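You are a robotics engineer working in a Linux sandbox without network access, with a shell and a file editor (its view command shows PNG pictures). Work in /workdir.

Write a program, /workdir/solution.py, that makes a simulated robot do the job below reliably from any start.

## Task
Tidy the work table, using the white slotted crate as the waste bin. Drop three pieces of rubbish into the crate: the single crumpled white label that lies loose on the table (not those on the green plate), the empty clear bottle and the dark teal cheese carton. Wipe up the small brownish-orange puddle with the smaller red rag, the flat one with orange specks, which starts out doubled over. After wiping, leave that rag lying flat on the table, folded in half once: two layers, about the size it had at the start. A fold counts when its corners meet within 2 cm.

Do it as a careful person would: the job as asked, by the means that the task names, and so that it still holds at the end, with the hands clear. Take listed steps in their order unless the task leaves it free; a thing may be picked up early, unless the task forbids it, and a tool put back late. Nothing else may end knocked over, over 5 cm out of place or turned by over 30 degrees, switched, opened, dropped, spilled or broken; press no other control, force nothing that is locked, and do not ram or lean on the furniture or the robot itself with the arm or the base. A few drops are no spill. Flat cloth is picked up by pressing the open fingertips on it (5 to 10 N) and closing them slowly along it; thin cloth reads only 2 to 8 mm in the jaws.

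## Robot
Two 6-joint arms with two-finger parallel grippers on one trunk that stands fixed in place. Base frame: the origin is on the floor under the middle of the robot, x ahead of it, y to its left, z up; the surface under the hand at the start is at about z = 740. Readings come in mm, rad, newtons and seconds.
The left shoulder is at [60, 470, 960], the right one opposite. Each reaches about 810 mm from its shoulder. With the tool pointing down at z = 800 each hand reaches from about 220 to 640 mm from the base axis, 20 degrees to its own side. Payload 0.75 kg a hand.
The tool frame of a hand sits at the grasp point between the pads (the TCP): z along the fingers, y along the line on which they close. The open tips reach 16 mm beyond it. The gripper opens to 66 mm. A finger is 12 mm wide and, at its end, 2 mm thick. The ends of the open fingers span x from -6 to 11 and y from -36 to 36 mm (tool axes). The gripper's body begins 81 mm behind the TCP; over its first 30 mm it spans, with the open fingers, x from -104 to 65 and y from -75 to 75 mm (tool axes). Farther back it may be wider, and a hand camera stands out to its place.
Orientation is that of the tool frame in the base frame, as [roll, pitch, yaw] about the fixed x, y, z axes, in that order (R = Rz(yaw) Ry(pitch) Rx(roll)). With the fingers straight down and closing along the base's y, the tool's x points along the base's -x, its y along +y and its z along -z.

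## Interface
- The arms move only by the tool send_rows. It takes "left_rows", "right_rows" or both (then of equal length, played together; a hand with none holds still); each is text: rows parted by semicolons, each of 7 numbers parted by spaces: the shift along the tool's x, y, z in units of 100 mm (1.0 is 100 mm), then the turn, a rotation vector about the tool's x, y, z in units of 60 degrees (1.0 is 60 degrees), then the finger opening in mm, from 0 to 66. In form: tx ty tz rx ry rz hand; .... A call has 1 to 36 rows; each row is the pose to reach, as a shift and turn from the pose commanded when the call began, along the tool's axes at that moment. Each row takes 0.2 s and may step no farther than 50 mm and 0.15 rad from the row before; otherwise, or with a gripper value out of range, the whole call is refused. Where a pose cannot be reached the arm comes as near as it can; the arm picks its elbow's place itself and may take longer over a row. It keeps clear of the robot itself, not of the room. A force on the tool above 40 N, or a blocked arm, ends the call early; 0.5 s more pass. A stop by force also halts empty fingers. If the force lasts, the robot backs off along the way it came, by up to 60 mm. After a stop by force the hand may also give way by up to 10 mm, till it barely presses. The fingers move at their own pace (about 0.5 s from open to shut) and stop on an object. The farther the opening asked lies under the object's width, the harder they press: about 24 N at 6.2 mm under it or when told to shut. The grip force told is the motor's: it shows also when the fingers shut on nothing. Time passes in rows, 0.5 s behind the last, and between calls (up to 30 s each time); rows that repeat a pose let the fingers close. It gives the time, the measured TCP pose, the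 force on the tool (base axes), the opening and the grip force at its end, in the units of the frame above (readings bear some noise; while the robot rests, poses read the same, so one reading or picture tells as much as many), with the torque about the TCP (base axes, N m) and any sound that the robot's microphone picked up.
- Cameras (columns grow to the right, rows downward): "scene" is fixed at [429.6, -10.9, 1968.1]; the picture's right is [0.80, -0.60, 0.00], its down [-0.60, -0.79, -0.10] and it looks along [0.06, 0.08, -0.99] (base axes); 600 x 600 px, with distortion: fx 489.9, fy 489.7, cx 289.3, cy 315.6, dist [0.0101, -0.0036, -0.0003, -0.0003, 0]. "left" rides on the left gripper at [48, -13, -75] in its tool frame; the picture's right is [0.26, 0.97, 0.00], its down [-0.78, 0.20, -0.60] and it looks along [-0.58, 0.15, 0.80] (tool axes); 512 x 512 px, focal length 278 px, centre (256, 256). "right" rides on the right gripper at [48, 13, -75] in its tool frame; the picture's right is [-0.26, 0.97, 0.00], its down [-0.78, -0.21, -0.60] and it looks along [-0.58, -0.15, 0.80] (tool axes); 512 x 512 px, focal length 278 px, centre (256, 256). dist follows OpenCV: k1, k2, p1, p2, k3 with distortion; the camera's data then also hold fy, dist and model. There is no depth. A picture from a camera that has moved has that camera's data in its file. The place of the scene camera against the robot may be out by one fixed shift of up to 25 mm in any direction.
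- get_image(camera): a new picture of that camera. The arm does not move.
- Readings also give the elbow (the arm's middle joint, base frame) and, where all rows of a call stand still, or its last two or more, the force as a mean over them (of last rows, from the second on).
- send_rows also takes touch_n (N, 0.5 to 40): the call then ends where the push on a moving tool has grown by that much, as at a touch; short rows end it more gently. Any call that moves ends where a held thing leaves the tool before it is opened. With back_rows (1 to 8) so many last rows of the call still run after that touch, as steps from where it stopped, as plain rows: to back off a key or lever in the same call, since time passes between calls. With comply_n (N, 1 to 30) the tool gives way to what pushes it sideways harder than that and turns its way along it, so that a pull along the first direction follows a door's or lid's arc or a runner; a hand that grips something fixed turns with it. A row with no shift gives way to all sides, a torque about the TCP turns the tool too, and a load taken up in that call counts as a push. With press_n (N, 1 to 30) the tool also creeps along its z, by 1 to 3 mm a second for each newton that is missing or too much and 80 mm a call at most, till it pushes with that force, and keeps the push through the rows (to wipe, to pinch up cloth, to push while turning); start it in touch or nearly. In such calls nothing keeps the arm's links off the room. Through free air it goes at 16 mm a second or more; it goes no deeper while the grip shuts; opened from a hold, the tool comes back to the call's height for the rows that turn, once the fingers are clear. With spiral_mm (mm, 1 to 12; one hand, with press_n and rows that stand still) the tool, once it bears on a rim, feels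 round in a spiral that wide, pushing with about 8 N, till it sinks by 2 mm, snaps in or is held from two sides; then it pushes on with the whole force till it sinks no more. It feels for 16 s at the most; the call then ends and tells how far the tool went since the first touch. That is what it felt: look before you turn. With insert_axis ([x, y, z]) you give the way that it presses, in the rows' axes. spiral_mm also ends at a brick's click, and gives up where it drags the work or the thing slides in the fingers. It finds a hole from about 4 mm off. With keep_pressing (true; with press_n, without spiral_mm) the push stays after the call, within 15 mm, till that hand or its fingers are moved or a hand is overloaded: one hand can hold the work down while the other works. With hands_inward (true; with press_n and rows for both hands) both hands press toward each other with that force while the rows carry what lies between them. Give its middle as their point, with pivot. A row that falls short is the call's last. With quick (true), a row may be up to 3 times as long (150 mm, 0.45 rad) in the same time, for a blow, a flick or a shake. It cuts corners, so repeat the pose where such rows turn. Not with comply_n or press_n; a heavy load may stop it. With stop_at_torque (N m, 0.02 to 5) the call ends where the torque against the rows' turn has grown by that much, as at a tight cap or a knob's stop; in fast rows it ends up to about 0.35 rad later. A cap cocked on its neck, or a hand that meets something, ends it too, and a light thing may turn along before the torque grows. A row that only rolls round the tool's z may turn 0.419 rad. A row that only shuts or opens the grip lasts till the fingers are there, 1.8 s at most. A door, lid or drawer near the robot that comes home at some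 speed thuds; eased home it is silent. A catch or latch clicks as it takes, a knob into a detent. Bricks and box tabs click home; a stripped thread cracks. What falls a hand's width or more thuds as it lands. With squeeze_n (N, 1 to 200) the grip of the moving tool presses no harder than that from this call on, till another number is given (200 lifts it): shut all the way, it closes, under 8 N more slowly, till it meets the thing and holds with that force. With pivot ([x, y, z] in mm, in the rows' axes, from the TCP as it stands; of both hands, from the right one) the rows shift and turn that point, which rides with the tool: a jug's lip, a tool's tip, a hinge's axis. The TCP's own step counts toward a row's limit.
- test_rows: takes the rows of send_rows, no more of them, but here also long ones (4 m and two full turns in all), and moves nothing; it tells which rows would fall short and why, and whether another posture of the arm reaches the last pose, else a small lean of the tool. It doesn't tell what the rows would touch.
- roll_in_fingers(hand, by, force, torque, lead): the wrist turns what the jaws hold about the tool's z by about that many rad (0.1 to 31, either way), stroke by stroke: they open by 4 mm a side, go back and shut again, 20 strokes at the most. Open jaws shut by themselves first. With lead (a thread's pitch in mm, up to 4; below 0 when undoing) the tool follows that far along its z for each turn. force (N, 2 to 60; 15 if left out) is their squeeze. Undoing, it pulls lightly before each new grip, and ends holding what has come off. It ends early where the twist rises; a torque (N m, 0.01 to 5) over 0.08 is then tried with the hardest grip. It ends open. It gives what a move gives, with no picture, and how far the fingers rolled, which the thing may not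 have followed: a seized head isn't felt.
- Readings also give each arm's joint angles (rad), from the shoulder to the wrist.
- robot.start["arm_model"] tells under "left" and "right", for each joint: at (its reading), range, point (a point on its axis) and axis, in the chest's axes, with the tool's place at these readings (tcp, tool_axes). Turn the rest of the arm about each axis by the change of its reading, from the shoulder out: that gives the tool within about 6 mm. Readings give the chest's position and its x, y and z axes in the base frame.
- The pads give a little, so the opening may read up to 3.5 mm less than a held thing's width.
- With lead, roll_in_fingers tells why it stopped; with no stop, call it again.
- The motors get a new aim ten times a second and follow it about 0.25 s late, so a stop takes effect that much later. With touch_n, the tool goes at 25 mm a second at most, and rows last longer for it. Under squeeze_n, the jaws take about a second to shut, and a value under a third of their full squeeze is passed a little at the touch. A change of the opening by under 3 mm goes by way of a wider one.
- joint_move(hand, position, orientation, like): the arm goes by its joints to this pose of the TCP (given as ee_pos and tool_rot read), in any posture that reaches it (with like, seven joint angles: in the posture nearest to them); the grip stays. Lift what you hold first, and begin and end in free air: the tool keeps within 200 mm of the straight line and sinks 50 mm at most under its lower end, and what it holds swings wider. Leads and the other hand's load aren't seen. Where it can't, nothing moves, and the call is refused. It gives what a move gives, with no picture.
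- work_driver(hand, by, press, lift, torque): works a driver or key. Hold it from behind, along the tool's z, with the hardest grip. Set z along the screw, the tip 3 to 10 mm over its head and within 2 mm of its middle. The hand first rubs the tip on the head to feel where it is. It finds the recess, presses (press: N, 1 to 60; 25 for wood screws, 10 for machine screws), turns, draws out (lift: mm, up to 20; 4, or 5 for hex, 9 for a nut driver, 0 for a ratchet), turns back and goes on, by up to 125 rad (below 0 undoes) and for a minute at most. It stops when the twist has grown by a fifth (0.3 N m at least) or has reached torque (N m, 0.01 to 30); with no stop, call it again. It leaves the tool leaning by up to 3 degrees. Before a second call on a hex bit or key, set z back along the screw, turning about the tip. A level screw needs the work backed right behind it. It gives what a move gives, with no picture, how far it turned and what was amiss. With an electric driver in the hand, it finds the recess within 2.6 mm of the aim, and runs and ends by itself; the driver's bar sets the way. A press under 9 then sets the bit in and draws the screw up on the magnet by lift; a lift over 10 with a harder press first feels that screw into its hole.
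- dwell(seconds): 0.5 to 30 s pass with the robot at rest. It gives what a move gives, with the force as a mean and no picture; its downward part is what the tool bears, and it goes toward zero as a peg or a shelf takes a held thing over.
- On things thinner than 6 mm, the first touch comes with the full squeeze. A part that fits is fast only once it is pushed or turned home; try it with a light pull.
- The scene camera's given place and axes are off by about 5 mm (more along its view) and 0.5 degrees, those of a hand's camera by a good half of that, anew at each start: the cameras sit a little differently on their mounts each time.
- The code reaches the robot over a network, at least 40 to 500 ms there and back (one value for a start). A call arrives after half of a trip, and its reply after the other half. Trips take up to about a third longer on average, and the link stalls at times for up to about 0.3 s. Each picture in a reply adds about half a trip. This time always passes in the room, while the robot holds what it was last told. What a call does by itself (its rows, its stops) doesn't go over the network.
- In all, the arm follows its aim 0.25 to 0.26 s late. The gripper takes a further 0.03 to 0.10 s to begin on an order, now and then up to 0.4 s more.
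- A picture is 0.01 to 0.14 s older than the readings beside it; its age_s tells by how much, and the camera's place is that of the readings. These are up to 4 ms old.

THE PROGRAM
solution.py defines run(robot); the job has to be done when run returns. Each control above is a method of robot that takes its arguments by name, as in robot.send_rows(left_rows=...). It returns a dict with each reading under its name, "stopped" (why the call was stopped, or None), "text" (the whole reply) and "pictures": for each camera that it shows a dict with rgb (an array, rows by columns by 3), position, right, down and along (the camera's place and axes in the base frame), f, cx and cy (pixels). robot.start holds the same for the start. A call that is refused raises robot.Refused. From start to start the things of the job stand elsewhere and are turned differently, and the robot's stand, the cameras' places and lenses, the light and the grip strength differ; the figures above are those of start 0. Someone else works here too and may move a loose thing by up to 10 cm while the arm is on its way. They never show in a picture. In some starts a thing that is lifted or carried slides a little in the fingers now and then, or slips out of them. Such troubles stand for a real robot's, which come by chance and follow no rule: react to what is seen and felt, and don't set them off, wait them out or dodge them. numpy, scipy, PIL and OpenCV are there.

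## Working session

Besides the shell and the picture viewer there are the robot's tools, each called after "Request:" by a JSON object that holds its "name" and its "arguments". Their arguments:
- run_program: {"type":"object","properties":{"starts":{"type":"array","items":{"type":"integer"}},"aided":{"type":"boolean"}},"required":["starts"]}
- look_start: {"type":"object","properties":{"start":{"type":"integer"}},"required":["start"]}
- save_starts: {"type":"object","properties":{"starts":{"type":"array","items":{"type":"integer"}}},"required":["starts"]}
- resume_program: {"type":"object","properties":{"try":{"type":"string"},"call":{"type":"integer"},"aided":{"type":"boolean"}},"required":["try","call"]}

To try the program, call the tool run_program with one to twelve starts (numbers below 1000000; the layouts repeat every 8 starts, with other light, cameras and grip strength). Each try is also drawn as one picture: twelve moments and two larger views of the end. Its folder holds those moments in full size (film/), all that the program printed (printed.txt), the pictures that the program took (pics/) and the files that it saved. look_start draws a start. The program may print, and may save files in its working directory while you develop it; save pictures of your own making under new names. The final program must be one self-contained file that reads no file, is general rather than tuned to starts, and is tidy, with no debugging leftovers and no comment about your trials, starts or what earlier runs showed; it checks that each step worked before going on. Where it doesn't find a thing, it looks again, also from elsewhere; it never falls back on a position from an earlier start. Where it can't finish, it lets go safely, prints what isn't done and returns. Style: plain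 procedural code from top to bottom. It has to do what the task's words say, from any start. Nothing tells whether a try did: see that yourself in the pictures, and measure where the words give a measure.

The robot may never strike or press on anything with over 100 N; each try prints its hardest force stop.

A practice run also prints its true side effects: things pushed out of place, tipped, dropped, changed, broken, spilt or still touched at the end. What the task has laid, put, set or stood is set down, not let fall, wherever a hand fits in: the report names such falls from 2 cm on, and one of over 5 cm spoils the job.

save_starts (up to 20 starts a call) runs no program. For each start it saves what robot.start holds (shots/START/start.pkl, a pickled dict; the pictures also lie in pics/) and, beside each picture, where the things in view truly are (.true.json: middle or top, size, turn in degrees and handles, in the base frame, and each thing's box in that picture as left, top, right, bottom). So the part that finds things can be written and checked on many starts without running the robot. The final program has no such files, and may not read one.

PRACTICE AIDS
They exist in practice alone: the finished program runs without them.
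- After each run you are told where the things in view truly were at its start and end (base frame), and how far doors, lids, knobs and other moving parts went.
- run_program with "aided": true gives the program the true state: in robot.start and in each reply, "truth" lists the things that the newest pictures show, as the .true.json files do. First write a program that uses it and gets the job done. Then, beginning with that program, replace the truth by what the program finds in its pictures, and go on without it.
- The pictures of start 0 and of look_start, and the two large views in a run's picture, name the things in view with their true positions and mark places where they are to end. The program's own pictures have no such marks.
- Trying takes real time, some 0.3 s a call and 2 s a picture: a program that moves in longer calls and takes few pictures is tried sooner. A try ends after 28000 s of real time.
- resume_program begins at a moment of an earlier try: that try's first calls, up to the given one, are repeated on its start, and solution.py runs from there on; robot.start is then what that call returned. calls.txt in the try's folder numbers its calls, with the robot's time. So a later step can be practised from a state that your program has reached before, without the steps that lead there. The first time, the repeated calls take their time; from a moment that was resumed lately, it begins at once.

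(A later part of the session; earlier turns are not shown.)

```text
truly, at the end (base frame, mm): crumpled label middle [360.0, 250.0, 742.0], its own corners [[342.0, 270.0, 740.0], [338.0, 233.0, 742.0], [378.0, 230.0, 742.0], [382.0, 266.0, 740.0]], 100% lying open; slotted crate middle [751.0, 270.0, 812.0], turned 91.0 degrees; empty bottle middle [428.0, 197.0, 817.0], turned -171.0 degrees; cheese carton middle [320.0, 150.0, 757.0], turned -90.0 degrees; small rag middle [325.0, -174.0, 743.0], its own corners [[227.0, -175.0, 742.0], [240.0, -174.0, 743.0], [400.0, -234.0, 744.0], [391.0, -239.0, 740.0]], 59% lying open; white work table top [587.0, -34.0, 740.0], turned -90.0 degrees; glue cap middle [461.0, -221.0, 753.0], turned -57.0 degrees; paper label middle [526.0, -125.0, 750.0], its own corners [[505.0, -142.0, 756.0], [510.0, -103.0, 756.0], [548.0, -107.0, 746.0], [543.0, -147.0, 745.0]], 100% lying open; paper label middle [537.0, -156.0, 748.0], its own corners [[516.0, -138.0, 753.0], [520.0, -178.0, 753.0], [559.0, -174.0, 746.0], [554.0, -134.0, 743.0]], 100% lying open; paper label middle [540.0, -102.0, 751.0], its own corners [[516.0, -91.0, 761.0], [552.0, -76.0, 752.0], [566.0, -113.0, 746.0], [528.0, -127.0, 749.0]], 100% lying open; paper label middle [545.0, -169.0, 748.0], its own corners [[521.0, -154.0, 751.0], [531.0, -193.0, 753.0], [569.0, -183.0, 746.0], [559.0, -144.0, 745.0]], 100% lying open; paper label middle [542.0, -92.0, 751.0], its own corners [[557.0, -115.0, 745.0], [565.0, -76.0, 748.0], [528.0, -70.0, 762.0], [518.0, -107.0, 753.0]], 100% lying open; paper label middle [553.0, -182.0, 749.0], its own corners [[565.0, -157.0, 746.0], [528.0, -169.0, 752.0], [542.0, -206.0, 757.0], [578.0, -195.0, 746.0]], 100% lying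 open; paper label middle [554.0, -143.0, 745.0], its own corners [[566.0, -169.0, 744.0], [529.0, -155.0, 750.0], [543.0, -118.0, 746.0], [580.0, -132.0, 743.0]], 100% lying open; paper label middle [556.0, -187.0, 748.0], its own corners [[583.0, -194.0, 744.0], [562.0, -160.0, 743.0], [529.0, -181.0, 751.0], [551.0, -215.0, 753.0]], 100% lying open; paper label middle [565.0, -113.0, 745.0], its own corners [[575.0, -139.0, 744.0], [591.0, -102.0, 744.0], [554.0, -87.0, 749.0], [539.0, -124.0, 748.0]], 100% lying open
9.7 1.1 g 31.6 1|
TRUE [13. -3.  8. -7.] = [13. 11.] top 757 open 0.59 calls 63 cpu 6

start 115: the program ran to its end; ended at 112 s after 66 calls; force stops 0; side effects: none; picture: runs/038_start115/film.png
truly, at the start (base frame, mm): crumpled label middle [360.0, 200.0, 742.0], its own corners [[342.0, 220.0, 740.0], [338.0, 184.0, 742.0], [378.0, 180.0, 742.0], [382.0, 216.0, 740.0]], 100% lying open; slotted crate middle [751.0, 328.0, 812.0], turned -99.0 degrees; empty bottle middle [443.0, 228.0, 817.0], turned -32.0 degrees; cheese carton middle [320.0, 100.0, 757.0], turned -90.0 degrees; small rag middle [380.0, -20.0, 742.0], its own corners [[278.0, -24.0, 740.0], [300.0, -20.0, 743.0], [465.0, -64.0, 744.0], [446.0, -92.0, 740.0]], 69% lying open; white work table top [588.0, -83.0, 740.0], turned -90.0 degrees; bottle cap middle [443.0, 228.0, 888.0], turned -32.0 degrees; paper label middle [542.0, -141.0, 751.0], its own corners [[557.0, -165.0, 745.0], [565.0, -126.0, 748.0], [528.0, -119.0, 762.0], [518.0, -157.0, 753.0]], 100% lying open; paper label middle [526.0, -175.0, 750.0], its own corners [[505.0, -192.0, 756.0], [510.0, -152.0, 756.0], [548.0, -157.0, 746.0], [543.0, -197.0, 745.0]], 100% lying open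; paper label middle [540.0, -151.0, 751.0], its own corners [[516.0, -141.0, 761.0], [552.0, -126.0, 752.0], [566.0, -162.0, 746.0], [528.0, -177.0, 749.0]], 100% lying open; glue cap middle [461.0, -271.0, 753.0], turned -56.0 degrees; paper label middle [537.0, -206.0, 748.0], its own corners [[516.0, -188.0, 753.0], [520.0, -228.0, 753.0], [559.0, -223.0, 746.0], [554.0, -184.0, 743.0]], 100% lying open; paper label middle [581.0, -115.0, 750.0], its own corners [[608.0, -107.0, 750.0], [573.0, -89.0, 759.0], [554.0, -123.0, 751.0], [589.0, -141.0, 743.0]], 100% lying open; bottle cap middle [690.0, -64.0, 888.0], turned -94.0 degrees; paper label middle [565.0, -163.0, 745.0], its own corners [[575.0, -189.0, 744.0], [591.0, -152.0, 744.0], [554.0, -137.0, 749.0], [539.0, -174.0, 748.0]], 100% lying open; paper label middle [585.0, -125.0, 749.0], its own corners [[605.0, -106.0, 751.0], [604.0, -145.0, 744.0], [564.0, -144.0, 746.0], [566.0, -105.0, 754.0]], 100% lying open
truly, at the end (base frame, mm): crumpled label middle [360.0, 200.0, 742.0], its own corners [[342.0, 220.0, 740.0], [338.0, 184.0, 742.0], [378.0, 180.0, 742.0], [382.0, 216.0, 740.0]], 100% lying open; slotted crate middle [751.0, 328.0, 812.0], turned -99.0 degrees; empty bottle middle [443.0, 228.0, 817.0], turned -32.0 degrees; cheese carton middle [320.0, 100.0, 757.0], turned -90.0 degrees; small rag middle [330.0, -226.0, 743.0], its own corners [[233.0, -225.0, 740.0], [244.0, -223.0, 742.0], [399.0, -292.0, 744.0], [397.0, -291.0, 740.0]], 59% lying open; white work table top [588.0, -83.0, 740.0], turned -90.0 degrees; glue cap middle [461.0, -271.0, 753.0], turned -56.0 degrees; paper label middle [526.0, -175.0, 750.0], its own corners [[505.0, -192.0, 756.0], [510.0, -152.0, 756.0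], [548.0, -157.0, 746.0], [543.0, -197.0, 745.0]], 100% lying open; paper label middle [537.0, -206.0, 748.0], its own corners [[516.0, -188.0, 753.0], [520.0, -228.0, 753.0], [559.0, -223.0, 746.0], [554.0, -184.0, 743.0]], 100% lying open; paper label middle [545.0, -218.0, 748.0], its own corners [[521.0, -204.0, 751.0], [531.0, -242.0, 753.0], [569.0, -233.0, 746.0], [559.0, -194.0, 745.0]], 100% lying open; paper label middle [540.0, -151.0, 751.0], its own corners [[516.0, -141.0, 761.0], [552.0, -126.0, 752.0], [566.0, -162.0, 746.0], [528.0, -177.0, 749.0]], 100% lying open; paper label middle [542.0, -141.0, 751.0], its own corners [[557.0, -165.0, 745.0], [565.0, -126.0, 748.0], [528.0, -119.0, 762.0], [518.0, -157.0, 753.0]], 100% lying open; paper label middle [553.0, -232.0, 749.0], its own corners [[565.0, -207.0, 746.0], [528.0, -219.0, 752.0], [542.0, -256.0, 757.0], [578.0, -244.0, 746.0]], 100% lying open; paper label middle [554.0, -193.0, 745.0], its own corners [[566.0, -219.0, 744.0], [529.0, -205.0, 750.0], [543.0, -167.0, 746.0], [580.0, -182.0, 743.0]], 100% lying open; paper label middle [556.0, -237.0, 748.0], its own corners [[583.0, -243.0, 744.0], [562.0, -210.0, 743.0], [529.0, -231.0, 751.0], [551.0, -265.0, 753.0]], 100% lying open; paper label middle [565.0, -163.0, 745.0], its own corners [[575.0, -189.0, 744.0], [591.0, -152.0, 744.0], [554.0, -137.0, 749.0], [539.0, -174.0, 748.0]], 100% lying open
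9.7 1.3 g 21.7 1|
TRUE [10. -4.  2.  1.] = [11.  5.] top 756 open 0.59 calls 67 cpu 5

start 116: the program ran to its end; ended at 362 s after 261 calls; force stops 0; side effects: none; picture: runs/038_start116/film.png
truly, at the start (base frame, mm): crumpled label middle [360.0, 350.0, 742.0], its own corners [[342.0, 370.0, 740.0], [338.0, 334.0, 742.0], [378.0, 330.0, 742.0], [382.0, 366.0, 740.0]], 100% lying open; slotted crate middle [716.0, 372.0, 812.0], turned -90.0 degrees; empty bottle middle [411.0, 251.0, 817.0], turned 167.0 degrees; cheese carton middle [320.0, 250.0, 757.0], turned -90.0 degrees; small rag middle [380.0, 130.0, 742.0], its own corners [[278.0, 126.0, 740.0], [300.0, 130.0, 743.0], [465.0, 86.0, 744.0], [446.0, 58.0, 740.0]], 69% lying open; white work table top [588.0, 67.0, 740.0], turned -90.0 degrees; bottle cap middle [411.0, 251.0, 888.0], turned 167.0 degrees; large rag middle [320.0, -370.0, 751.0], its own corners [[279.0, -273.0, 740.0], [336.0, -466.0, 740.0], [389.0, -445.0, 740.0], [337.0, -270.0, 740.0]], 43% lying open; paper strip middle [551.0, -281.0, 740.0], its own corners [[562.0, -274.0, 741.0], [522.0, -284.0, 740.0], [524.0, -290.0, 740.0], [578.0, -281.0, 741.0]], 100% lying open; label sheet middle [701.0, -394.0, 741.0], its own corners [[560.0, -267.0, 740.0], [530.0, -475.0, 740.0], [840.0, -520.0, 746.0], [870.0, -313.0, 751.0]], 100% lying open; paper strip middle [706.0, -343.0, 741.0], its own corners [[593.0, -338.0, 741.0], [593.0, -341.0, 741.0], [815.0, -360.0, 744.0], [767.0, -340.0, 741.0]], 100% lying open
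truly, at the end (base frame, mm): crumpled label middle [360.0, 350.0, 742.0], its own corners [[342.0, 370.0, 740.0], [338.0, 334.0, 742.0], [378.0, 330.0, 742.0], [382.0, 366.0, 740.0]], 100% lying open; slotted crate middle [716.0, 372.0, 812.0], turned -90.0 degrees; empty bottle middle [411.0, 251.0, 817.0], turned 167.0 degrees; cheese carton middle [320.0, 250.0, 757.0], turned -90.0 degrees; small rag middle [348.0, -94.0, 743.0], its own corners [[255.0, -59.0, 741.0], [270.0, -63.0, 743.0], [398.0, -171.0, 750.0], [384.0, -180.0, 740.0]], 62% lying open; white work table top [588.0, 67.0, 740.0], turned -90.0 degrees; glue cap middle [469.0, -132.0, 753.0], turned -55.0 degrees; paper label middle [526.0, -25.0, 750.0], its own corners [[505.0, -42.0, 756.0], [510.0, -2.0, 756.0], [548.0, -7.0, 746.0], [543.0, -47.0, 745.0]], 100% lying open; paper label middle [537.0, -56.0, 748.0], its own corners [[516.0, -38.0, 753.0], [520.0, -78.0, 753.0], [559.0, -73.0, 746.0], [554.0, -34.0, 743.0]], 100% lying open; paper label middle [545.0, -68.0, 748.0], its own corners [[521.0, -54.0, 751.0], [531.0, -92.0, 753.0], [569.0, -83.0, 746.0], [559.0, -44.0, 745.0]], 100% lying open; paper label middle [553.0, -82.0, 749.0], its own corners [[565.0, -57.0, 746.0], [528.0, -69.0, 752.0], [542.0, -106.0, 757.0], [578.0, -94.0, 746.0]], 100% lying open; paper label middle [540.0, -1.0, 751.0], its own corners [[516.0, 9.0, 761.0], [552.0, 24.0, 752.0], [566.0, -12.0, 746.0], [528.0, -27.0, 749.0]], 100% lying open; paper label middle [556.0, -87.0, 748.0], its own corners [[583.0, -93.0, 744.0], [562.0, -60.0, 743.0], [529.0, -81.0, 751.0], [551.0, -115.0, 753.0]], 100% lying open; paper label middle [542.0, 9.0, 751.0], its own corners [[557.0, -15.0, 745.0], [565.0, 24.0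, 748.0], [528.0, 31.0, 762.0], [518.0, -7.0, 753.0]], 100% lying open; paper label middle [554.0, -43.0, 745.0], its own corners [[566.0, -69.0, 744.0], [529.0, -55.0, 750.0], [543.0, -17.0, 746.0], [580.0, -32.0, 743.0]], 100% lying open; paper label middle [570.0, -71.0, 745.0], its own corners [[575.0, -99.0, 747.0], [598.0, -66.0, 743.0], [565.0, -43.0, 744.0], [543.0, -76.0, 749.0]], 100% lying open
7.8 11.4 9.8 14.0 10.5 0.0 g 25.3 0| 6.2 10.2 1.2 g 33.7 1| 6.4 12.9 10.9 12.5 12.9 13.2 None| 6.9 14.6 14.0 13.8 14.5 1.2 g 32.8 1|
TRUE [ 15.  -5.   7. -15.] = [16. 19.] top 754 open 0.62 calls 262 cpu 16

start 117: the program ran to its end; ended at 125 s after 77 calls; force stops 0; side effects: none; picture: runs/038_start117/film.png
truly, at the start (base frame, mm): crumpled label middle [360.0, 200.0, 742.0], its own corners [[342.0, 220.0, 740.0], [338.0, 183.0, 742.0], [378.0, 180.0, 742.0], [382.0, 216.0, 740.0]], 100% lying open; slotted crate middle [708.0, 359.0, 812.0], turned -61.0 degrees; empty bottle middle [521.0, 8.0, 817.0], turned 78.0 degrees; cheese carton middle [320.0, 100.0, 757.0], turned -90.0 degrees; small rag middle [380.0, -20.0, 742.0], its own corners [[278.0, -24.0, 740.0], [300.0, -20.0, 743.0], [465.0, -64.0, 744.0], [446.0, -92.0, 740.0]], 69% lying open; white work table top [587.0, -84.0, 740.0], turned -90.0 degrees; bottle cap middle [521.0, 8.0, 888.0], turned 78.0 degrees; glue cap middle [461.0, -271.0, 753.0], turned -57.0 degrees; paper label middle [526.0, -175.0, 750.0], its own corners [[505.0, -192.0, 756.0], [510.0, -153.0, 756.0], [548.0, -157.0, 746.0], [543.0, -197.0, 745.0]], 100% lying open; paper label middle [542.0, -142.0, 751.0], its own corners [[557.0, -165.0, 745.0], [565.0, -126.0, 748.0], [528.0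, -120.0, 762.0], [518.0, -157.0, 753.0]], 100% lying open; paper label middle [540.0, -152.0, 751.0], its own corners [[516.0, -141.0, 761.0], [552.0, -126.0, 752.0], [566.0, -163.0, 746.0], [528.0, -177.0, 749.0]], 100% lying open; paper label middle [537.0, -206.0, 748.0], its own corners [[516.0, -188.0, 753.0], [520.0, -228.0, 753.0], [559.0, -224.0, 746.0], [554.0, -184.0, 743.0]], 100% lying open; paper label middle [545.0, -219.0, 748.0], its own corners [[521.0, -204.0, 751.0], [531.0, -243.0, 753.0], [569.0, -233.0, 746.0], [559.0, -194.0, 745.0]], 100% lying open; paper label middle [554.0, -193.0, 745.0], its own corners [[566.0, -219.0, 744.0], [529.0, -205.0, 750.0], [543.0, -168.0, 746.0], [580.0, -182.0, 743.0]], 100% lying open; paper label middle [565.0, -163.0, 745.0], its own corners [[575.0, -189.0, 744.0], [591.0, -152.0, 744.0], [554.0, -137.0, 749.0], [539.0, -174.0, 748.0]], 100% lying open; paper label middle [567.0, -169.0, 746.0], its own corners [[545.0, -187.0, 746.0], [585.0, -191.0, 744.0], [589.0, -151.0, 745.0], [549.0, -148.0, 749.0]], 100% lying open
truly, at the end (base frame, mm): crumpled label middle [360.0, 200.0, 742.0], its own corners [[342.0, 220.0, 740.0], [338.0, 183.0, 742.0], [378.0, 180.0, 742.0], [382.0, 216.0, 740.0]], 100% lying open; slotted crate middle [708.0, 359.0, 812.0], turned -61.0 degrees; empty bottle middle [521.0, 8.0, 817.0], turned 78.0 degrees; cheese carton middle [320.0, 100.0, 757.0], turned -90.0 degrees; small rag middle [330.0, -225.0, 743.0], its own corners [[233.0, -230.0, 741.0], [244.0, -227.0, 743.0], [404.0, -284.0, 744.0], [400.0, -285.0, 740.0]], 59% lying open; white work table top [587.0, -84.0, 740.0], turned -90.0 degrees; glue cap middle [461.0, -271.0, 753.0], turned -57.0 degrees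; paper label middle [526.0, -175.0, 750.0], its own corners [[505.0, -192.0, 756.0], [510.0, -153.0, 756.0], [548.0, -157.0, 746.0], [543.0, -197.0, 745.0]], 100% lying open; bottle cap middle [521.0, 8.0, 888.0], turned 78.0 degrees; paper label middle [537.0, -206.0, 748.0], its own corners [[516.0, -188.0, 753.0], [520.0, -228.0, 753.0], [559.0, -224.0, 746.0], [554.0, -184.0, 743.0]], 100% lying open; paper label middle [545.0, -219.0, 748.0], its own corners [[521.0, -204.0, 751.0], [531.0, -243.0, 753.0], [569.0, -233.0, 746.0], [559.0, -194.0, 745.0]], 100% lying open; paper label middle [540.0, -152.0, 751.0], its own corners [[516.0, -141.0, 761.0], [552.0, -126.0, 752.0], [566.0, -163.0, 746.0], [528.0, -177.0, 749.0]], 100% lying open; paper label middle [542.0, -142.0, 751.0], its own corners [[557.0, -165.0, 745.0], [565.0, -126.0, 748.0], [528.0, -120.0, 762.0], [518.0, -157.0, 753.0]], 100% lying open; paper label middle [553.0, -232.0, 749.0], its own corners [[565.0, -207.0, 746.0], [528.0, -219.0, 752.0], [542.0, -256.0, 757.0], [578.0, -245.0, 746.0]], 100% lying open; paper label middle [556.0, -237.0, 748.0], its own corners [[583.0, -244.0, 744.0], [562.0, -210.0, 743.0], [529.0, -231.0, 751.0], [551.0, -265.0, 753.0]], 100% lying open; paper label middle [554.0, -193.0, 745.0], its own corners [[566.0, -219.0, 744.0], [529.0, -205.0, 750.0], [543.0, -168.0, 746.0], [580.0, -182.0, 743.0]], 100% lying open
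7.5 11.0 9.3 1.2 g 33.0 1|
TRUE [11. -4.  4. -1.] = [12.  6.] top 759 open 0.59 calls 78 cpu 6

start 118: the program ran to its end; ended at 121 s after 77 calls; force stops 0; side effects: none; picture: runs/038_start118/film.png
truly, at the start (base frame, mm): crumpled label middle [360.0, 250.0, 742.0], its own corners [[342.0, 270.0, 740.0], [338.0, 233.0, 742.0], [378.0, 230.0, 742.0], [382.0, 266.0, 740.0]], 100% lying open; slotted crate middle [762.0, 375.0, 812.0], turned 119.0 degrees; empty bottle middle [436.0, 212.0, 817.0], turned 24.0 degrees; cheese carton middle [320.0, 150.0, 757.0], turned -90.0 degrees; small rag middle [380.0, 30.0, 742.0], its own corners [[278.0, 26.0, 740.0], [300.0, 30.0, 743.0], [465.0, -14.0, 744.0], [446.0, -42.0, 740.0]], 69% lying open; white work table top [587.0, -34.0, 740.0], turned -90.0 degrees; bottle cap middle [436.0, 212.0, 888.0], turned 24.0 degrees; glue cap middle [461.0, -221.0, 753.0], turned -57.0 degrees; paper label middle [526.0, -125.0, 750.0], its own corners [[505.0, -142.0, 756.0], [510.0, -103.0, 756.0], [548.0, -107.0, 746.0], [543.0, -147.0, 745.0]], 100% lying open; paper label middle [542.0, -92.0, 751.0], its own corners [[557.0, -115.0, 745.0], [565.0, -76.0, 748.0], [528.0, -70.0, 762.0], [518.0, -107.0, 753.0]], 100% lying open; paper label middle [540.0, -102.0, 751.0], its own corners [[516.0, -91.0, 761.0], [552.0, -76.0, 752.0], [566.0, -113.0, 746.0], [528.0, -127.0, 749.0]], 100% lying open; paper label middle [537.0, -156.0, 748.0], its own corners [[516.0, -138.0, 753.0], [520.0, -178.0, 753.0], [559.0, -174.0, 746.0], [554.0, -134.0, 743.0]], 100% lying open; paper label middle [545.0, -169.0, 748.0], its own corners [[521.0, -154.0, 751.0], [531.0, -193.0, 753.0], [569.0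, -183.0, 746.0], [559.0, -144.0, 745.0]], 100% lying open; paper label middle [565.0, -113.0, 745.0], its own corners [[575.0, -139.0, 744.0], [591.0, -102.0, 744.0], [554.0, -87.0, 749.0], [539.0, -124.0, 748.0]], 100% lying open; paper label middle [554.0, -143.0, 745.0], its own corners [[566.0, -169.0, 744.0], [529.0, -155.0, 750.0], [543.0, -118.0, 746.0], [580.0, -132.0, 743.0]], 100% lying open; paper label middle [581.0, -65.0, 750.0], its own corners [[608.0, -57.0, 750.0], [573.0, -39.0, 759.0], [554.0, -73.0, 751.0], [589.0, -91.0, 743.0]], 100% lying open
truly, at the end (base frame, mm): crumpled label middle [360.0, 250.0, 742.0], its own corners [[342.0, 270.0, 740.0], [338.0, 233.0, 742.0], [378.0, 230.0, 742.0], [382.0, 266.0, 740.0]], 100% lying open; slotted crate middle [762.0, 375.0, 812.0], turned 119.0 degrees; empty bottle middle [436.0, 212.0, 817.0], turned 24.0 degrees; cheese carton middle [320.0, 150.0, 757.0], turned -90.0 degrees; small rag middle [330.0, -183.0, 743.0], its own corners [[234.0, -183.0, 743.0], [245.0, -182.0, 744.0], [401.0, -247.0, 744.0], [396.0, -247.0, 740.0]], 59% lying open; white work table top [587.0, -34.0, 740.0], turned -90.0 degrees; glue cap middle [461.0, -221.0, 753.0], turned -57.0 degrees; paper label middle [526.0, -125.0, 750.0], its own corners [[505.0, -142.0, 756.0], [510.0, -103.0, 756.0], [548.0, -107.0, 746.0], [543.0, -147.0, 745.0]], 100% lying open; paper label middle [537.0, -156.0, 748.0], its own corners [[516.0, -138.0, 753.0], [520.0, -178.0, 753.0], [559.0, -174.0, 746.0], [554.0, -134.0, 743.0]], 100% lying open; paper label middle [545.0, -169.0, 748.0], its own corners [[521.0, -154.0, 751.0], [531.0, -193.0, 753.0], [569.0, -183.0, 746.0], [559.0, -144.0, 745.0]], 100% lying open; paper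 label middle [540.0, -102.0, 751.0], its own corners [[516.0, -91.0, 761.0], [552.0, -76.0, 752.0], [566.0, -113.0, 746.0], [528.0, -127.0, 749.0]], 100% lying open; paper label middle [542.0, -92.0, 751.0], its own corners [[557.0, -115.0, 745.0], [565.0, -76.0, 748.0], [528.0, -70.0, 762.0], [518.0, -107.0, 753.0]], 100% lying open; paper label middle [553.0, -182.0, 749.0], its own corners [[565.0, -157.0, 746.0], [528.0, -169.0, 752.0], [542.0, -206.0, 757.0], [578.0, -195.0, 746.0]], 100% lying open; paper label middle [556.0, -187.0, 748.0], its own corners [[583.0, -194.0, 744.0], [562.0, -160.0, 743.0], [529.0, -181.0, 751.0], [551.0, -215.0, 753.0]], 100% lying open; paper label middle [554.0, -143.0, 745.0], its own corners [[566.0, -169.0, 744.0], [529.0, -155.0, 750.0], [543.0, -118.0, 746.0], [580.0, -132.0, 743.0]], 100% lying open; paper label middle [570.0, -171.0, 745.0], its own corners [[575.0, -199.0, 747.0], [598.0, -166.0, 743.0], [565.0, -143.0, 744.0], [543.0, -176.0, 749.0]], 100% lying open
6.8 9.1 0.3 g 32.8 1|
TRUE [11. -3.  5. -1.] = [11.  6.] top 757 open 0.59 calls 78 cpu 5

start 119: the program ran to its end; ended at 155 s after 95 calls; force stops 0; side effects: none; picture: runs/038_start119/film.png
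truly, at the start (base frame, mm): crumpled label middle [360.0, 200.0, 742.0], its own corners [[342.0, 220.0, 740.0], [338.0, 183.0, 742.0], [378.0, 180.0, 742.0], [382.0, 216.0, 740.0]], 100% lying open; slotted crate middle [760.0, 337.0, 812.0], turned -150.0 degrees; empty bottle middle [445.0, 132.0, 817.0], turned 116.0 degrees; cheese carton middle [320.0, 100.0, 757.0], turned -90.0 degrees; small rag middle [380.0, -20.0, 742.0], its own corners [[278.0, -24.0, 740.0], [300.0, -20.0, 743.0], [465.0, -64.0, 744.0], [446.0, -92.0, 740.0]], 69% lying open; white work table top [587.0, -84.0, 740.0], turned -90.0 degrees; bottle cap middle [445.0, 132.0, 888.0], turned 116.0 degrees; glue cap middle [461.0, -271.0, 753.0], turned -57.0 degrees; paper label middle [526.0, -175.0, 750.0], its own corners [[505.0, -192.0, 756.0], [510.0, -153.0, 756.0], [548.0, -157.0, 746.0], [543.0, -197.0, 745.0]], 100% lying open; paper label middle [542.0, -142.0, 751.0], its own corners [[557.0, -165.0, 745.0], [565.0, -126.0, 748.0], [528.0, -120.0, 762.0], [518.0, -157.0, 753.0]], 100% lying open; paper label middle [540.0, -152.0, 751.0], its own corners [[516.0, -141.0, 761.0], [552.0, -126.0, 752.0], [566.0, -163.0, 746.0], [528.0, -177.0, 749.0]], 100% lying open; paper label middle [537.0, -206.0, 748.0], its own corners [[516.0, -188.0, 753.0], [520.0, -228.0, 753.0], [559.0, -224.0, 746.0], [554.0, -184.0, 743.0]], 100% lying open; paper label middle [545.0, -219.0, 748.0], its own corners [[521.0, -204.0, 751.0], [531.0, -243.0, 753.0], [569.0, -233.0, 746.0], [559.0, -194.0, 745.0]], 100% lying open; paper label middle [554.0, -193.0, 745.0], its own corners [[566.0, -219.0, 744.0], [529.0, -205.0, 750.0], [543.0, -168.0, 746.0], [580.0, -182.0, 743.0]], 100% lying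 open; paper label middle [565.0, -163.0, 745.0], its own corners [[575.0, -189.0, 744.0], [591.0, -152.0, 744.0], [554.0, -137.0, 749.0], [539.0, -174.0, 748.0]], 100% lying open; paper label middle [567.0, -169.0, 746.0], its own corners [[545.0, -187.0, 746.0], [585.0, -191.0, 744.0], [589.0, -151.0, 745.0], [549.0, -148.0, 749.0]], 100% lying open
truly, at the end (base frame, mm): crumpled label middle [360.0, 200.0, 742.0], its own corners [[342.0, 220.0, 740.0], [338.0, 183.0, 742.0], [378.0, 180.0, 742.0], [382.0, 216.0, 740.0]], 100% lying open; slotted crate middle [760.0, 337.0, 812.0], turned -150.0 degrees; empty bottle middle [445.0, 132.0, 817.0], turned 116.0 degrees; cheese carton middle [320.0, 100.0, 757.0], turned -90.0 degrees; small rag middle [331.0, -233.0, 744.0], its own corners [[236.0, -247.0, 744.0], [246.0, -242.0, 744.0], [412.0, -284.0, 744.0], [403.0, -289.0, 740.0]], 59% lying open; white work table top [587.0, -84.0, 740.0], turned -90.0 degrees; glue cap middle [461.0, -271.0, 753.0], turned -57.0 degrees; paper label middle [526.0, -175.0, 750.0], its own corners [[505.0, -192.0, 756.0], [510.0, -153.0, 756.0], [548.0, -157.0, 746.0], [543.0, -197.0, 745.0]], 100% lying open; paper label middle [537.0, -206.0, 748.0], its own corners [[516.0, -188.0, 753.0], [520.0, -228.0, 753.0], [559.0, -224.0, 746.0], [554.0, -184.0, 743.0]], 100% lying open; paper label middle [545.0, -219.0, 748.0], its own corners [[521.0, -204.0, 751.0], [531.0, -243.0, 753.0], [569.0, -233.0, 746.0], [559.0, -194.0, 745.0]], 100% lying open; paper label middle [540.0, -152.0, 751.0], its own corners [[516.0, -141.0, 761.0], [552.0, -126.0, 752.0], [566.0, -163.0, 746.0], [528.0, -177.0, 749.0]], 100% lying open; paper label middle [553.0, -232.0, 749.0], its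 own corners [[565.0, -207.0, 746.0], [528.0, -219.0, 752.0], [542.0, -256.0, 757.0], [578.0, -245.0, 746.0]], 100% lying open; paper label middle [542.0, -142.0, 751.0], its own corners [[557.0, -165.0, 745.0], [565.0, -126.0, 748.0], [528.0, -120.0, 762.0], [518.0, -157.0, 753.0]], 100% lying open; paper label middle [556.0, -237.0, 748.0], its own corners [[583.0, -244.0, 744.0], [562.0, -210.0, 743.0], [529.0, -231.0, 751.0], [551.0, -265.0, 753.0]], 100% lying open; paper label middle [554.0, -193.0, 745.0], its own corners [[566.0, -219.0, 744.0], [529.0, -205.0, 750.0], [543.0, -168.0, 746.0], [580.0, -182.0, 743.0]], 100% lying open; paper label middle [570.0, -221.0, 745.0], its own corners [[575.0, -249.0, 747.0], [598.0, -216.0, 743.0], [565.0, -193.0, 744.0], [543.0, -226.0, 749.0]], 100% lying open
9.0 0.0 g 25.5 0| 9.7 0.9 g 33.3 1|
TRUE [10. -6.  9. -5.] = [11. 11.] top 762 open 0.59 calls 96 cpu 7

start 124: the program ran to its end; ended at 543 s after 342 calls; force stops 0; side effects: none; picture: runs/038_start124/film.png
truly, at the start (base frame, mm): crumpled label middle [360.0, 350.0, 742.0], its own corners [[342.0, 370.0, 740.0], [338.0, 334.0, 742.0], [378.0, 330.0, 742.0], [382.0, 366.0, 740.0]], 100% lying open; slotted crate middle [716.0, 372.0, 812.0], turned -90.0 degrees; empty bottle middle [411.0, 251.0, 817.0], turned 167.0 degrees; cheese carton middle [320.0, 250.0, 757.0], turned -90.0 degrees; small rag middle [380.0, 130.0, 742.0], its own corners [[278.0, 126.0, 740.0], [300.0, 130.0, 743.0], [465.0, 86.0, 744.0], [446.0, 58.0, 740.0]], 69% lying open; white work table top [588.0, 67.0, 740.0], turned -90.0 degrees; bottle cap middle [411.0, 251.0, 888.0], turned 167.0 degrees; large rag middle [320.0, -370.0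, 751.0], its own corners [[279.0, -273.0, 740.0], [336.0, -466.0, 740.0], [389.0, -445.0, 740.0], [337.0, -270.0, 740.0]], 43% lying open; paper strip middle [551.0, -281.0, 740.0], its own corners [[562.0, -274.0, 741.0], [522.0, -284.0, 740.0], [524.0, -290.0, 740.0], [578.0, -281.0, 741.0]], 100% lying open; label sheet middle [701.0, -394.0, 741.0], its own corners [[560.0, -267.0, 740.0], [530.0, -475.0, 740.0], [840.0, -520.0, 746.0], [870.0, -313.0, 751.0]], 100% lying open; paper strip middle [706.0, -343.0, 741.0], its own corners [[593.0, -338.0, 741.0], [593.0, -341.0, 741.0], [815.0, -360.0, 744.0], [767.0, -340.0, 741.0]], 100% lying open
truly, at the end (base frame, mm): crumpled label middle [360.0, 350.0, 742.0], its own corners [[342.0, 370.0, 740.0], [338.0, 334.0, 742.0], [378.0, 330.0, 742.0], [382.0, 366.0, 740.0]], 100% lying open; slotted crate middle [716.0, 372.0, 812.0], turned -90.0 degrees; empty bottle middle [411.0, 251.0, 817.0], turned 167.0 degrees; cheese carton middle [320.0, 250.0, 757.0], turned -90.0 degrees; small rag middle [339.0, -154.0, 744.0], its own corners [[240.0, -156.0, 744.0], [261.0, -151.0, 745.0], [423.0, -205.0, 754.0], [369.0, -214.0, 740.0]], 52% lying open; white work table top [588.0, 67.0, 740.0], turned -90.0 degrees; glue cap middle [461.0, -121.0, 753.0], turned -56.0 degrees; paper label middle [537.0, -56.0, 748.0], its own corners [[516.0, -38.0, 753.0], [520.0, -78.0, 753.0], [559.0, -73.0, 746.0], [554.0, -34.0, 743.0]], 100% lying open; paper label middle [526.0, -25.0, 750.0], its own corners [[505.0, -42.0, 756.0], [510.0, -2.0, 756.0], [548.0, -7.0, 746.0], [543.0, -47.0, 745.0]], 100% lying open; paper label middle [545.0, -68.0, 748.0], its own corners [[521.0, -54.0, 751.0], [531.0, -92.0, 753.0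], [569.0, -83.0, 746.0], [559.0, -44.0, 745.0]], 100% lying open; paper label middle [553.0, -82.0, 749.0], its own corners [[565.0, -57.0, 746.0], [528.0, -69.0, 752.0], [542.0, -106.0, 757.0], [578.0, -94.0, 746.0]], 100% lying open; large rag middle [320.0, -370.0, 751.0], its own corners [[279.0, -273.0, 740.0], [336.0, -466.0, 740.0], [389.0, -445.0, 740.0], [337.0, -270.0, 740.0]], 43% lying open; paper label middle [556.0, -87.0, 748.0], its own corners [[583.0, -93.0, 744.0], [562.0, -60.0, 743.0], [529.0, -81.0, 751.0], [551.0, -115.0, 753.0]], 100% lying open; paper label middle [554.0, -43.0, 745.0], its own corners [[566.0, -69.0, 744.0], [529.0, -55.0, 750.0], [543.0, -17.0, 746.0], [580.0, -32.0, 743.0]], 100% lying open; paper label middle [540.0, -1.0, 751.0], its own corners [[516.0, 9.0, 761.0], [552.0, 24.0, 752.0], [566.0, -12.0, 746.0], [528.0, -27.0, 749.0]], 100% lying open; paper label middle [570.0, -71.0, 745.0], its own corners [[575.0, -99.0, 747.0], [598.0, -66.0, 743.0], [565.0, -43.0, 744.0], [543.0, -76.0, 749.0]], 100% lying open
TROUBLE the corners of the rag are 20 and 13 mm apart
7.3 9.8 1.8 g 32.8 2| 12.7 10.3 11.7 8.5 1.6 g 33.0 1| nan 0.0 g 25.7 0| nan 0.0 g 26.0 0| 11.2 14.2 6.5 13.4 12.6 None| 10.5 6.8 7.1 6.8 None| 8.4 10.0 2.0 g 33.1 2|
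TRUE [ 19. -10.  51. -21.] = [22. 57.] top 755 open 0.52 calls 343 cpu 23

start 126: the program ran to its end; ended at 335 s after 223 calls; force stops 0; side effects: none; picture: runs/038_start126/film.png
truly, at the start (base frame, mm): crumpled label middle [360.0, 250.0, 742.0], its own corners [[342.0, 270.0, 740.0], [338.0, 234.0, 742.0], [378.0, 230.0, 742.0], [382.0, 266.0, 740.0]], 100% lying open; slotted crate middle [762.0, 375.0, 812.0], turned 119.0 degrees; empty bottle middle [436.0, 212.0, 817.0], turned 24.0 degrees; cheese carton middle [320.0, 150.0, 757.0], turned -90.0 degrees; small rag middle [380.0, 30.0, 742.0], its own corners [[278.0, 26.0, 740.0], [300.0, 30.0, 743.0], [465.0, -14.0, 744.0], [446.0, -42.0, 740.0]], 69% lying open; white work table top [588.0, -33.0, 740.0], turned -90.0 degrees; bottle cap middle [436.0, 212.0, 888.0], turned 24.0 degrees; glue cap middle [461.0, -221.0, 753.0], turned -56.0 degrees; paper label middle [526.0, -125.0, 750.0], its own corners [[505.0, -142.0, 756.0], [510.0, -102.0, 756.0], [548.0, -107.0, 746.0], [543.0, -147.0, 745.0]], 100% lying open; paper label middle [542.0, -91.0, 751.0], its own corners [[557.0, -115.0, 745.0], [565.0, -76.0, 748.0], [528.0, -69.0, 762.0], [518.0, -107.0, 753.0]], 100% lying open; paper label middle [540.0, -101.0, 751.0], its own corners [[516.0, -91.0, 761.0], [552.0, -76.0, 752.0], [566.0, -112.0, 746.0], [528.0, -127.0, 749.0]], 100% lying open; paper label middle [537.0, -156.0, 748.0], its own corners [[516.0, -138.0, 753.0], [520.0, -178.0, 753.0], [559.0, -173.0, 746.0], [554.0, -134.0, 743.0]], 100% lying open; paper label middle [545.0, -168.0, 748.0], its own corners [[521.0, -154.0, 751.0], [531.0, -192.0, 753.0], [569.0, -183.0, 746.0], [559.0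, -144.0, 745.0]], 100% lying open; paper label middle [554.0, -143.0, 745.0], its own corners [[566.0, -169.0, 744.0], [529.0, -155.0, 750.0], [543.0, -117.0, 746.0], [580.0, -132.0, 743.0]], 100% lying open; paper label middle [565.0, -113.0, 745.0], its own corners [[575.0, -139.0, 744.0], [591.0, -102.0, 744.0], [554.0, -87.0, 749.0], [539.0, -124.0, 748.0]], 100% lying open; paper label middle [567.0, -119.0, 746.0], its own corners [[545.0, -137.0, 746.0], [585.0, -141.0, 744.0], [589.0, -101.0, 745.0], [549.0, -98.0, 749.0]], 100% lying open
truly, at the end (base frame, mm): crumpled label middle [360.0, 250.0, 742.0], its own corners [[342.0, 270.0, 740.0], [338.0, 234.0, 742.0], [378.0, 230.0, 742.0], [382.0, 266.0, 740.0]], 100% lying open; slotted crate middle [762.0, 375.0, 812.0], turned 119.0 degrees; empty bottle middle [436.0, 212.0, 817.0], turned 24.0 degrees; cheese carton middle [320.0, 150.0, 757.0], turned -90.0 degrees; small rag middle [350.0, -170.0, 743.0], its own corners [[268.0, -119.0, 741.0], [273.0, -134.0, 744.0], [385.0, -261.0, 744.0], [375.0, -257.0, 740.0]], 60% lying open; white work table top [588.0, -33.0, 740.0], turned -90.0 degrees; glue cap middle [464.0, -226.0, 753.0], turned -56.0 degrees; paper label middle [526.0, -125.0, 750.0], its own corners [[505.0, -142.0, 756.0], [510.0, -102.0, 756.0], [548.0, -107.0, 746.0], [543.0, -147.0, 745.0]], 100% lying open; paper label middle [537.0, -156.0, 748.0], its own corners [[516.0, -138.0, 753.0], [520.0, -178.0, 753.0], [559.0, -173.0, 746.0], [554.0, -134.0, 743.0]], 100% lying open; paper label middle [545.0, -168.0, 748.0], its own corners [[521.0, -154.0, 751.0], [531.0, -192.0, 753.0], [569.0, -183.0, 746.0], [559.0, -144.0, 745.0]], 100% lying open; paper label middle [540.0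, -101.0, 751.0], its own corners [[516.0, -91.0, 761.0], [552.0, -76.0, 752.0], [566.0, -112.0, 746.0], [528.0, -127.0, 749.0]], 100% lying open; paper label middle [542.0, -91.0, 751.0], its own corners [[557.0, -115.0, 745.0], [565.0, -76.0, 748.0], [528.0, -69.0, 762.0], [518.0, -107.0, 753.0]], 100% lying open; paper label middle [553.0, -182.0, 749.0], its own corners [[565.0, -157.0, 746.0], [528.0, -169.0, 752.0], [542.0, -206.0, 757.0], [578.0, -194.0, 746.0]], 100% lying open; paper label middle [556.0, -187.0, 748.0], its own corners [[583.0, -193.0, 744.0], [562.0, -160.0, 743.0], [529.0, -181.0, 751.0], [551.0, -215.0, 753.0]], 100% lying open; paper label middle [554.0, -143.0, 745.0], its own corners [[566.0, -169.0, 744.0], [529.0, -155.0, 750.0], [543.0, -117.0, 746.0], [580.0, -132.0, 743.0]], 100% lying open; paper label middle [565.0, -113.0, 745.0], its own corners [[575.0, -139.0, 744.0], [591.0, -102.0, 744.0], [554.0, -87.0, 749.0], [539.0, -124.0, 748.0]], 100% lying open
7.7 11.3 7.9 8.2 15.4 16.2 None| 7.5 7.8 8.5 14.6 15.6 1.6 g 0.0 0| 7.4 9.8 1.3 g 23.1 1|
TRUE [14.  8. 10. -4.] = [16. 11.] top 753 open 0.6 calls 224 cpu 11

start 120: the program ran to its end; ended at 138 s after 79 calls; force stops 0; side effects: none; picture: runs/038_start120/film.png
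truly, at the start (base frame, mm): crumpled label middle [360.0, 200.0, 742.0], its own corners [[342.0, 220.0, 740.0], [338.0, 183.0, 742.0], [378.0, 180.0, 742.0], [382.0, 216.0, 740.0]], 100% lying open; slotted crate middle [785.0, 331.0, 812.0], turned -6.0 degrees; empty bottle middle [432.0, 248.0, 817.0], turned -44.0 degrees; cheese carton middle [320.0, 100.0, 757.0], turned -90.0 degrees; small rag middle [380.0, -20.0, 742.0], its own corners [[278.0, -24.0, 740.0], [300.0, -20.0, 743.0], [465.0, -64.0, 744.0], [446.0, -92.0, 740.0]], 69% lying open; white work table top [587.0, -84.0, 740.0], turned -90.0 degrees; bottle cap middle [432.0, 248.0, 888.0], turned -44.0 degrees; glue cap middle [461.0, -271.0, 753.0], turned -57.0 degrees; paper label middle [526.0, -175.0, 750.0], its own corners [[505.0, -192.0, 756.0], [510.0, -153.0, 756.0], [548.0, -157.0, 746.0], [543.0, -197.0, 745.0]], 100% lying open; paper label middle [542.0, -142.0, 751.0], its own corners [[557.0, -165.0, 745.0], [565.0, -126.0, 748.0], [528.0, -120.0, 762.0], [518.0, -157.0, 753.0]], 100% lying open; paper label middle [540.0, -152.0, 751.0], its own corners [[516.0, -141.0, 761.0], [552.0, -126.0, 752.0], [566.0, -163.0, 746.0], [528.0, -177.0, 749.0]], 100% lying open; paper label middle [537.0, -206.0, 748.0], its own corners [[516.0, -188.0, 753.0], [520.0, -228.0, 753.0], [559.0, -224.0, 746.0], [554.0, -184.0, 743.0]], 100% lying open; paper label middle [545.0, -219.0, 748.0], its own corners [[521.0, -204.0, 751.0], [531.0, -243.0, 753.0], [569.0, -233.0, 746.0], [559.0, -194.0, 745.0]], 100% lying open; paper label middle [565.0, -163.0, 745.0], its own corners [[575.0, -189.0, 744.0], [591.0, -152.0, 744.0], [554.0, -137.0, 749.0], [539.0, -174.0, 748.0]], 100% lying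 open; paper label middle [554.0, -193.0, 745.0], its own corners [[566.0, -219.0, 744.0], [529.0, -205.0, 750.0], [543.0, -168.0, 746.0], [580.0, -182.0, 743.0]], 100% lying open; paper label middle [581.0, -115.0, 750.0], its own corners [[608.0, -107.0, 750.0], [573.0, -89.0, 759.0], [554.0, -123.0, 751.0], [589.0, -141.0, 743.0]], 100% lying open
truly, at the end (base frame, mm): crumpled label middle [360.0, 200.0, 742.0], its own corners [[342.0, 220.0, 740.0], [338.0, 183.0, 742.0], [378.0, 180.0, 742.0], [382.0, 216.0, 740.0]], 100% lying open; slotted crate middle [785.0, 331.0, 812.0], turned -6.0 degrees; empty bottle middle [432.0, 248.0, 817.0], turned -44.0 degrees; cheese carton middle [320.0, 100.0, 757.0], turned -90.0 degrees; small rag middle [328.0, -223.0, 743.0], its own corners [[232.0, -227.0, 741.0], [242.0, -220.0, 742.0], [400.0, -285.0, 744.0], [395.0, -286.0, 740.0]], 58% lying open; white work table top [587.0, -84.0, 740.0], turned -90.0 degrees; glue cap middle [461.0, -271.0, 753.0], turned -57.0 degrees; paper label middle [526.0, -175.0, 750.0], its own corners [[505.0, -192.0, 756.0], [510.0, -153.0, 756.0], [548.0, -157.0, 746.0], [543.0, -197.0, 745.0]], 100% lying open; paper label middle [537.0, -206.0, 748.0], its own corners [[516.0, -188.0, 753.0], [520.0, -228.0, 753.0], [559.0, -224.0, 746.0], [554.0, -184.0, 743.0]], 100% lying open; paper label middle [545.0, -219.0, 748.0], its own corners [[521.0, -204.0, 751.0], [531.0, -243.0, 753.0], [569.0, -233.0, 746.0], [559.0, -194.0, 745.0]], 100% lying open; paper label middle [540.0, -152.0, 751.0], its own corners [[516.0, -141.0, 761.0], [552.0, -126.0, 752.0], [566.0, -163.0, 746.0], [528.0, -177.0, 749.0]], 100% lying open; paper label middle [542.0, -142.0, 751.0], its own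 corners [[557.0, -165.0, 745.0], [565.0, -126.0, 748.0], [528.0, -120.0, 762.0], [518.0, -157.0, 753.0]], 100% lying open; paper label middle [553.0, -232.0, 749.0], its own corners [[565.0, -207.0, 746.0], [528.0, -219.0, 752.0], [542.0, -256.0, 757.0], [578.0, -245.0, 746.0]], 100% lying open; paper label middle [556.0, -237.0, 748.0], its own corners [[583.0, -244.0, 744.0], [562.0, -210.0, 743.0], [529.0, -231.0, 751.0], [551.0, -265.0, 753.0]], 100% lying open; paper label middle [554.0, -193.0, 745.0], its own corners [[566.0, -219.0, 744.0], [529.0, -205.0, 750.0], [543.0, -168.0, 746.0], [580.0, -182.0, 743.0]], 100% lying open; paper label middle [565.0, -163.0, 745.0], its own corners [[575.0, -189.0, 744.0], [591.0, -152.0, 744.0], [554.0, -137.0, 749.0], [539.0, -174.0, 748.0]], 100% lying open
7.5 10.9 9.5 0.8 g 32.0 1|
TRUE [ 9. -8.  5. -2.] = [12.  6.] top 758 open 0.58 calls 80 cpu 5

start 122: the program ran to its end; ended at 110 s after 66 calls; force stops 0; side effects: none; picture: runs/038_start122/film.png
truly, at the start (base frame, mm): crumpled label middle [360.0, 250.0, 742.0], its own corners [[342.0, 270.0, 740.0], [338.0, 234.0, 742.0], [378.0, 230.0, 742.0], [382.0, 266.0, 740.0]], 100% lying open; slotted crate middle [751.0, 270.0, 812.0], turned 91.0 degrees; empty bottle middle [428.0, 197.0, 817.0], turned -171.0 degrees; cheese carton middle [320.0, 150.0, 757.0], turned -90.0 degrees; small rag middle [380.0, 30.0, 742.0], its own corners [[278.0, 26.0, 740.0], [300.0, 30.0, 743.0], [465.0, -14.0, 744.0], [446.0, -42.0, 740.0]], 69% lying open; white work table top [588.0, -33.0, 740.0], turned -90.0 degrees; bottle cap middle [428.0, 197.0, 888.0], turned -171.0 degrees; glue cap middle [461.0, -221.0, 753.0], turned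 -56.0 degrees; paper label middle [526.0, -125.0, 750.0], its own corners [[505.0, -142.0, 756.0], [510.0, -102.0, 756.0], [548.0, -107.0, 746.0], [543.0, -147.0, 745.0]], 100% lying open; paper label middle [540.0, -101.0, 751.0], its own corners [[516.0, -91.0, 761.0], [552.0, -76.0, 752.0], [566.0, -112.0, 746.0], [528.0, -127.0, 749.0]], 100% lying open; paper label middle [542.0, -91.0, 751.0], its own corners [[557.0, -115.0, 745.0], [565.0, -76.0, 748.0], [528.0, -69.0, 762.0], [518.0, -107.0, 753.0]], 100% lying open; paper label middle [537.0, -156.0, 748.0], its own corners [[516.0, -138.0, 753.0], [520.0, -178.0, 753.0], [559.0, -173.0, 746.0], [554.0, -134.0, 743.0]], 100% lying open; paper label middle [545.0, -168.0, 748.0], its own corners [[521.0, -154.0, 751.0], [531.0, -192.0, 753.0], [569.0, -183.0, 746.0], [559.0, -144.0, 745.0]], 100% lying open; paper label middle [554.0, -143.0, 745.0], its own corners [[566.0, -169.0, 744.0], [529.0, -155.0, 750.0], [543.0, -117.0, 746.0], [580.0, -132.0, 743.0]], 100% lying open; paper label middle [567.0, -119.0, 746.0], its own corners [[545.0, -137.0, 746.0], [585.0, -141.0, 744.0], [589.0, -101.0, 745.0], [549.0, -98.0, 749.0]], 100% lying open; paper label middle [553.0, -182.0, 749.0], its own corners [[565.0, -157.0, 746.0], [528.0, -169.0, 752.0], [542.0, -206.0, 757.0], [578.0, -194.0, 746.0]], 100% lying open
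truly, at the end (base frame, mm): crumpled label middle [360.0, 250.0, 742.0], its own corners [[342.0, 270.0, 740.0], [338.0, 234.0, 742.0], [378.0, 230.0, 742.0], [382.0, 266.0, 740.0]], 100% lying open; slotted crate middle [751.0, 270.0, 812.0], turned 91.0 degrees; empty bottle middle [428.0, 197.0, 817.0], turned -171.0 degrees; cheese carton middle [320.0, 150.0, 757.0], turned -90.0 degrees; small rag middle [322.0, -172.0, 743.0], its own corners [[225.0, -182.0, 742.0], [237.0, -174.0, 742.0], [399.0, -228.0, 744.0], [390.0, -234.0, 740.0]], 60% lying open; white work table top [588.0, -33.0, 740.0], turned -90.0 degrees; glue cap middle [461.0, -221.0, 753.0], turned -56.0 degrees; paper label middle [526.0, -125.0, 750.0], its own corners [[505.0, -142.0, 756.0], [510.0, -102.0, 756.0], [548.0, -107.0, 746.0], [543.0, -147.0, 745.0]], 100% lying open; paper label middle [537.0, -156.0, 748.0], its own corners [[516.0, -138.0, 753.0], [520.0, -178.0, 753.0], [559.0, -173.0, 746.0], [554.0, -134.0, 743.0]], 100% lying open; paper label middle [540.0, -101.0, 751.0], its own corners [[516.0, -91.0, 761.0], [552.0, -76.0, 752.0], [566.0, -112.0, 746.0], [528.0, -127.0, 749.0]], 100% lying open; paper label middle [545.0, -168.0, 748.0], its own corners [[521.0, -154.0, 751.0], [531.0, -192.0, 753.0], [569.0, -183.0, 746.0], [559.0, -144.0, 745.0]], 100% lying open; paper label middle [542.0, -91.0, 751.0], its own corners [[557.0, -115.0, 745.0], [565.0, -76.0, 748.0], [528.0, -69.0, 762.0], [518.0, -107.0, 753.0]], 100% lying open; paper label middle [553.0, -182.0, 749.0], its own corners [[565.0, -157.0, 746.0], [528.0, -169.0, 752.0], [542.0, -206.0, 757.0], [578.0, -194.0, 746.0]], 100% lying open; paper label middle [554.0, -143.0, 745.0], its own corners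 [[566.0, -169.0, 744.0], [529.0, -155.0, 750.0], [543.0, -117.0, 746.0], [580.0, -132.0, 743.0]], 100% lying open; paper label middle [556.0, -187.0, 748.0], its own corners [[583.0, -193.0, 744.0], [562.0, -160.0, 743.0], [529.0, -181.0, 751.0], [551.0, -215.0, 753.0]], 100% lying open; paper label middle [565.0, -113.0, 745.0], its own corners [[575.0, -139.0, 744.0], [591.0, -102.0, 744.0], [554.0, -87.0, 749.0], [539.0, -124.0, 748.0]], 100% lying open
9.1 1.1 g 32.6 1|
TRUE [11. -9.  8. -7.] = [14. 12.] top 757 open 0.6 calls 67 cpu 6
```

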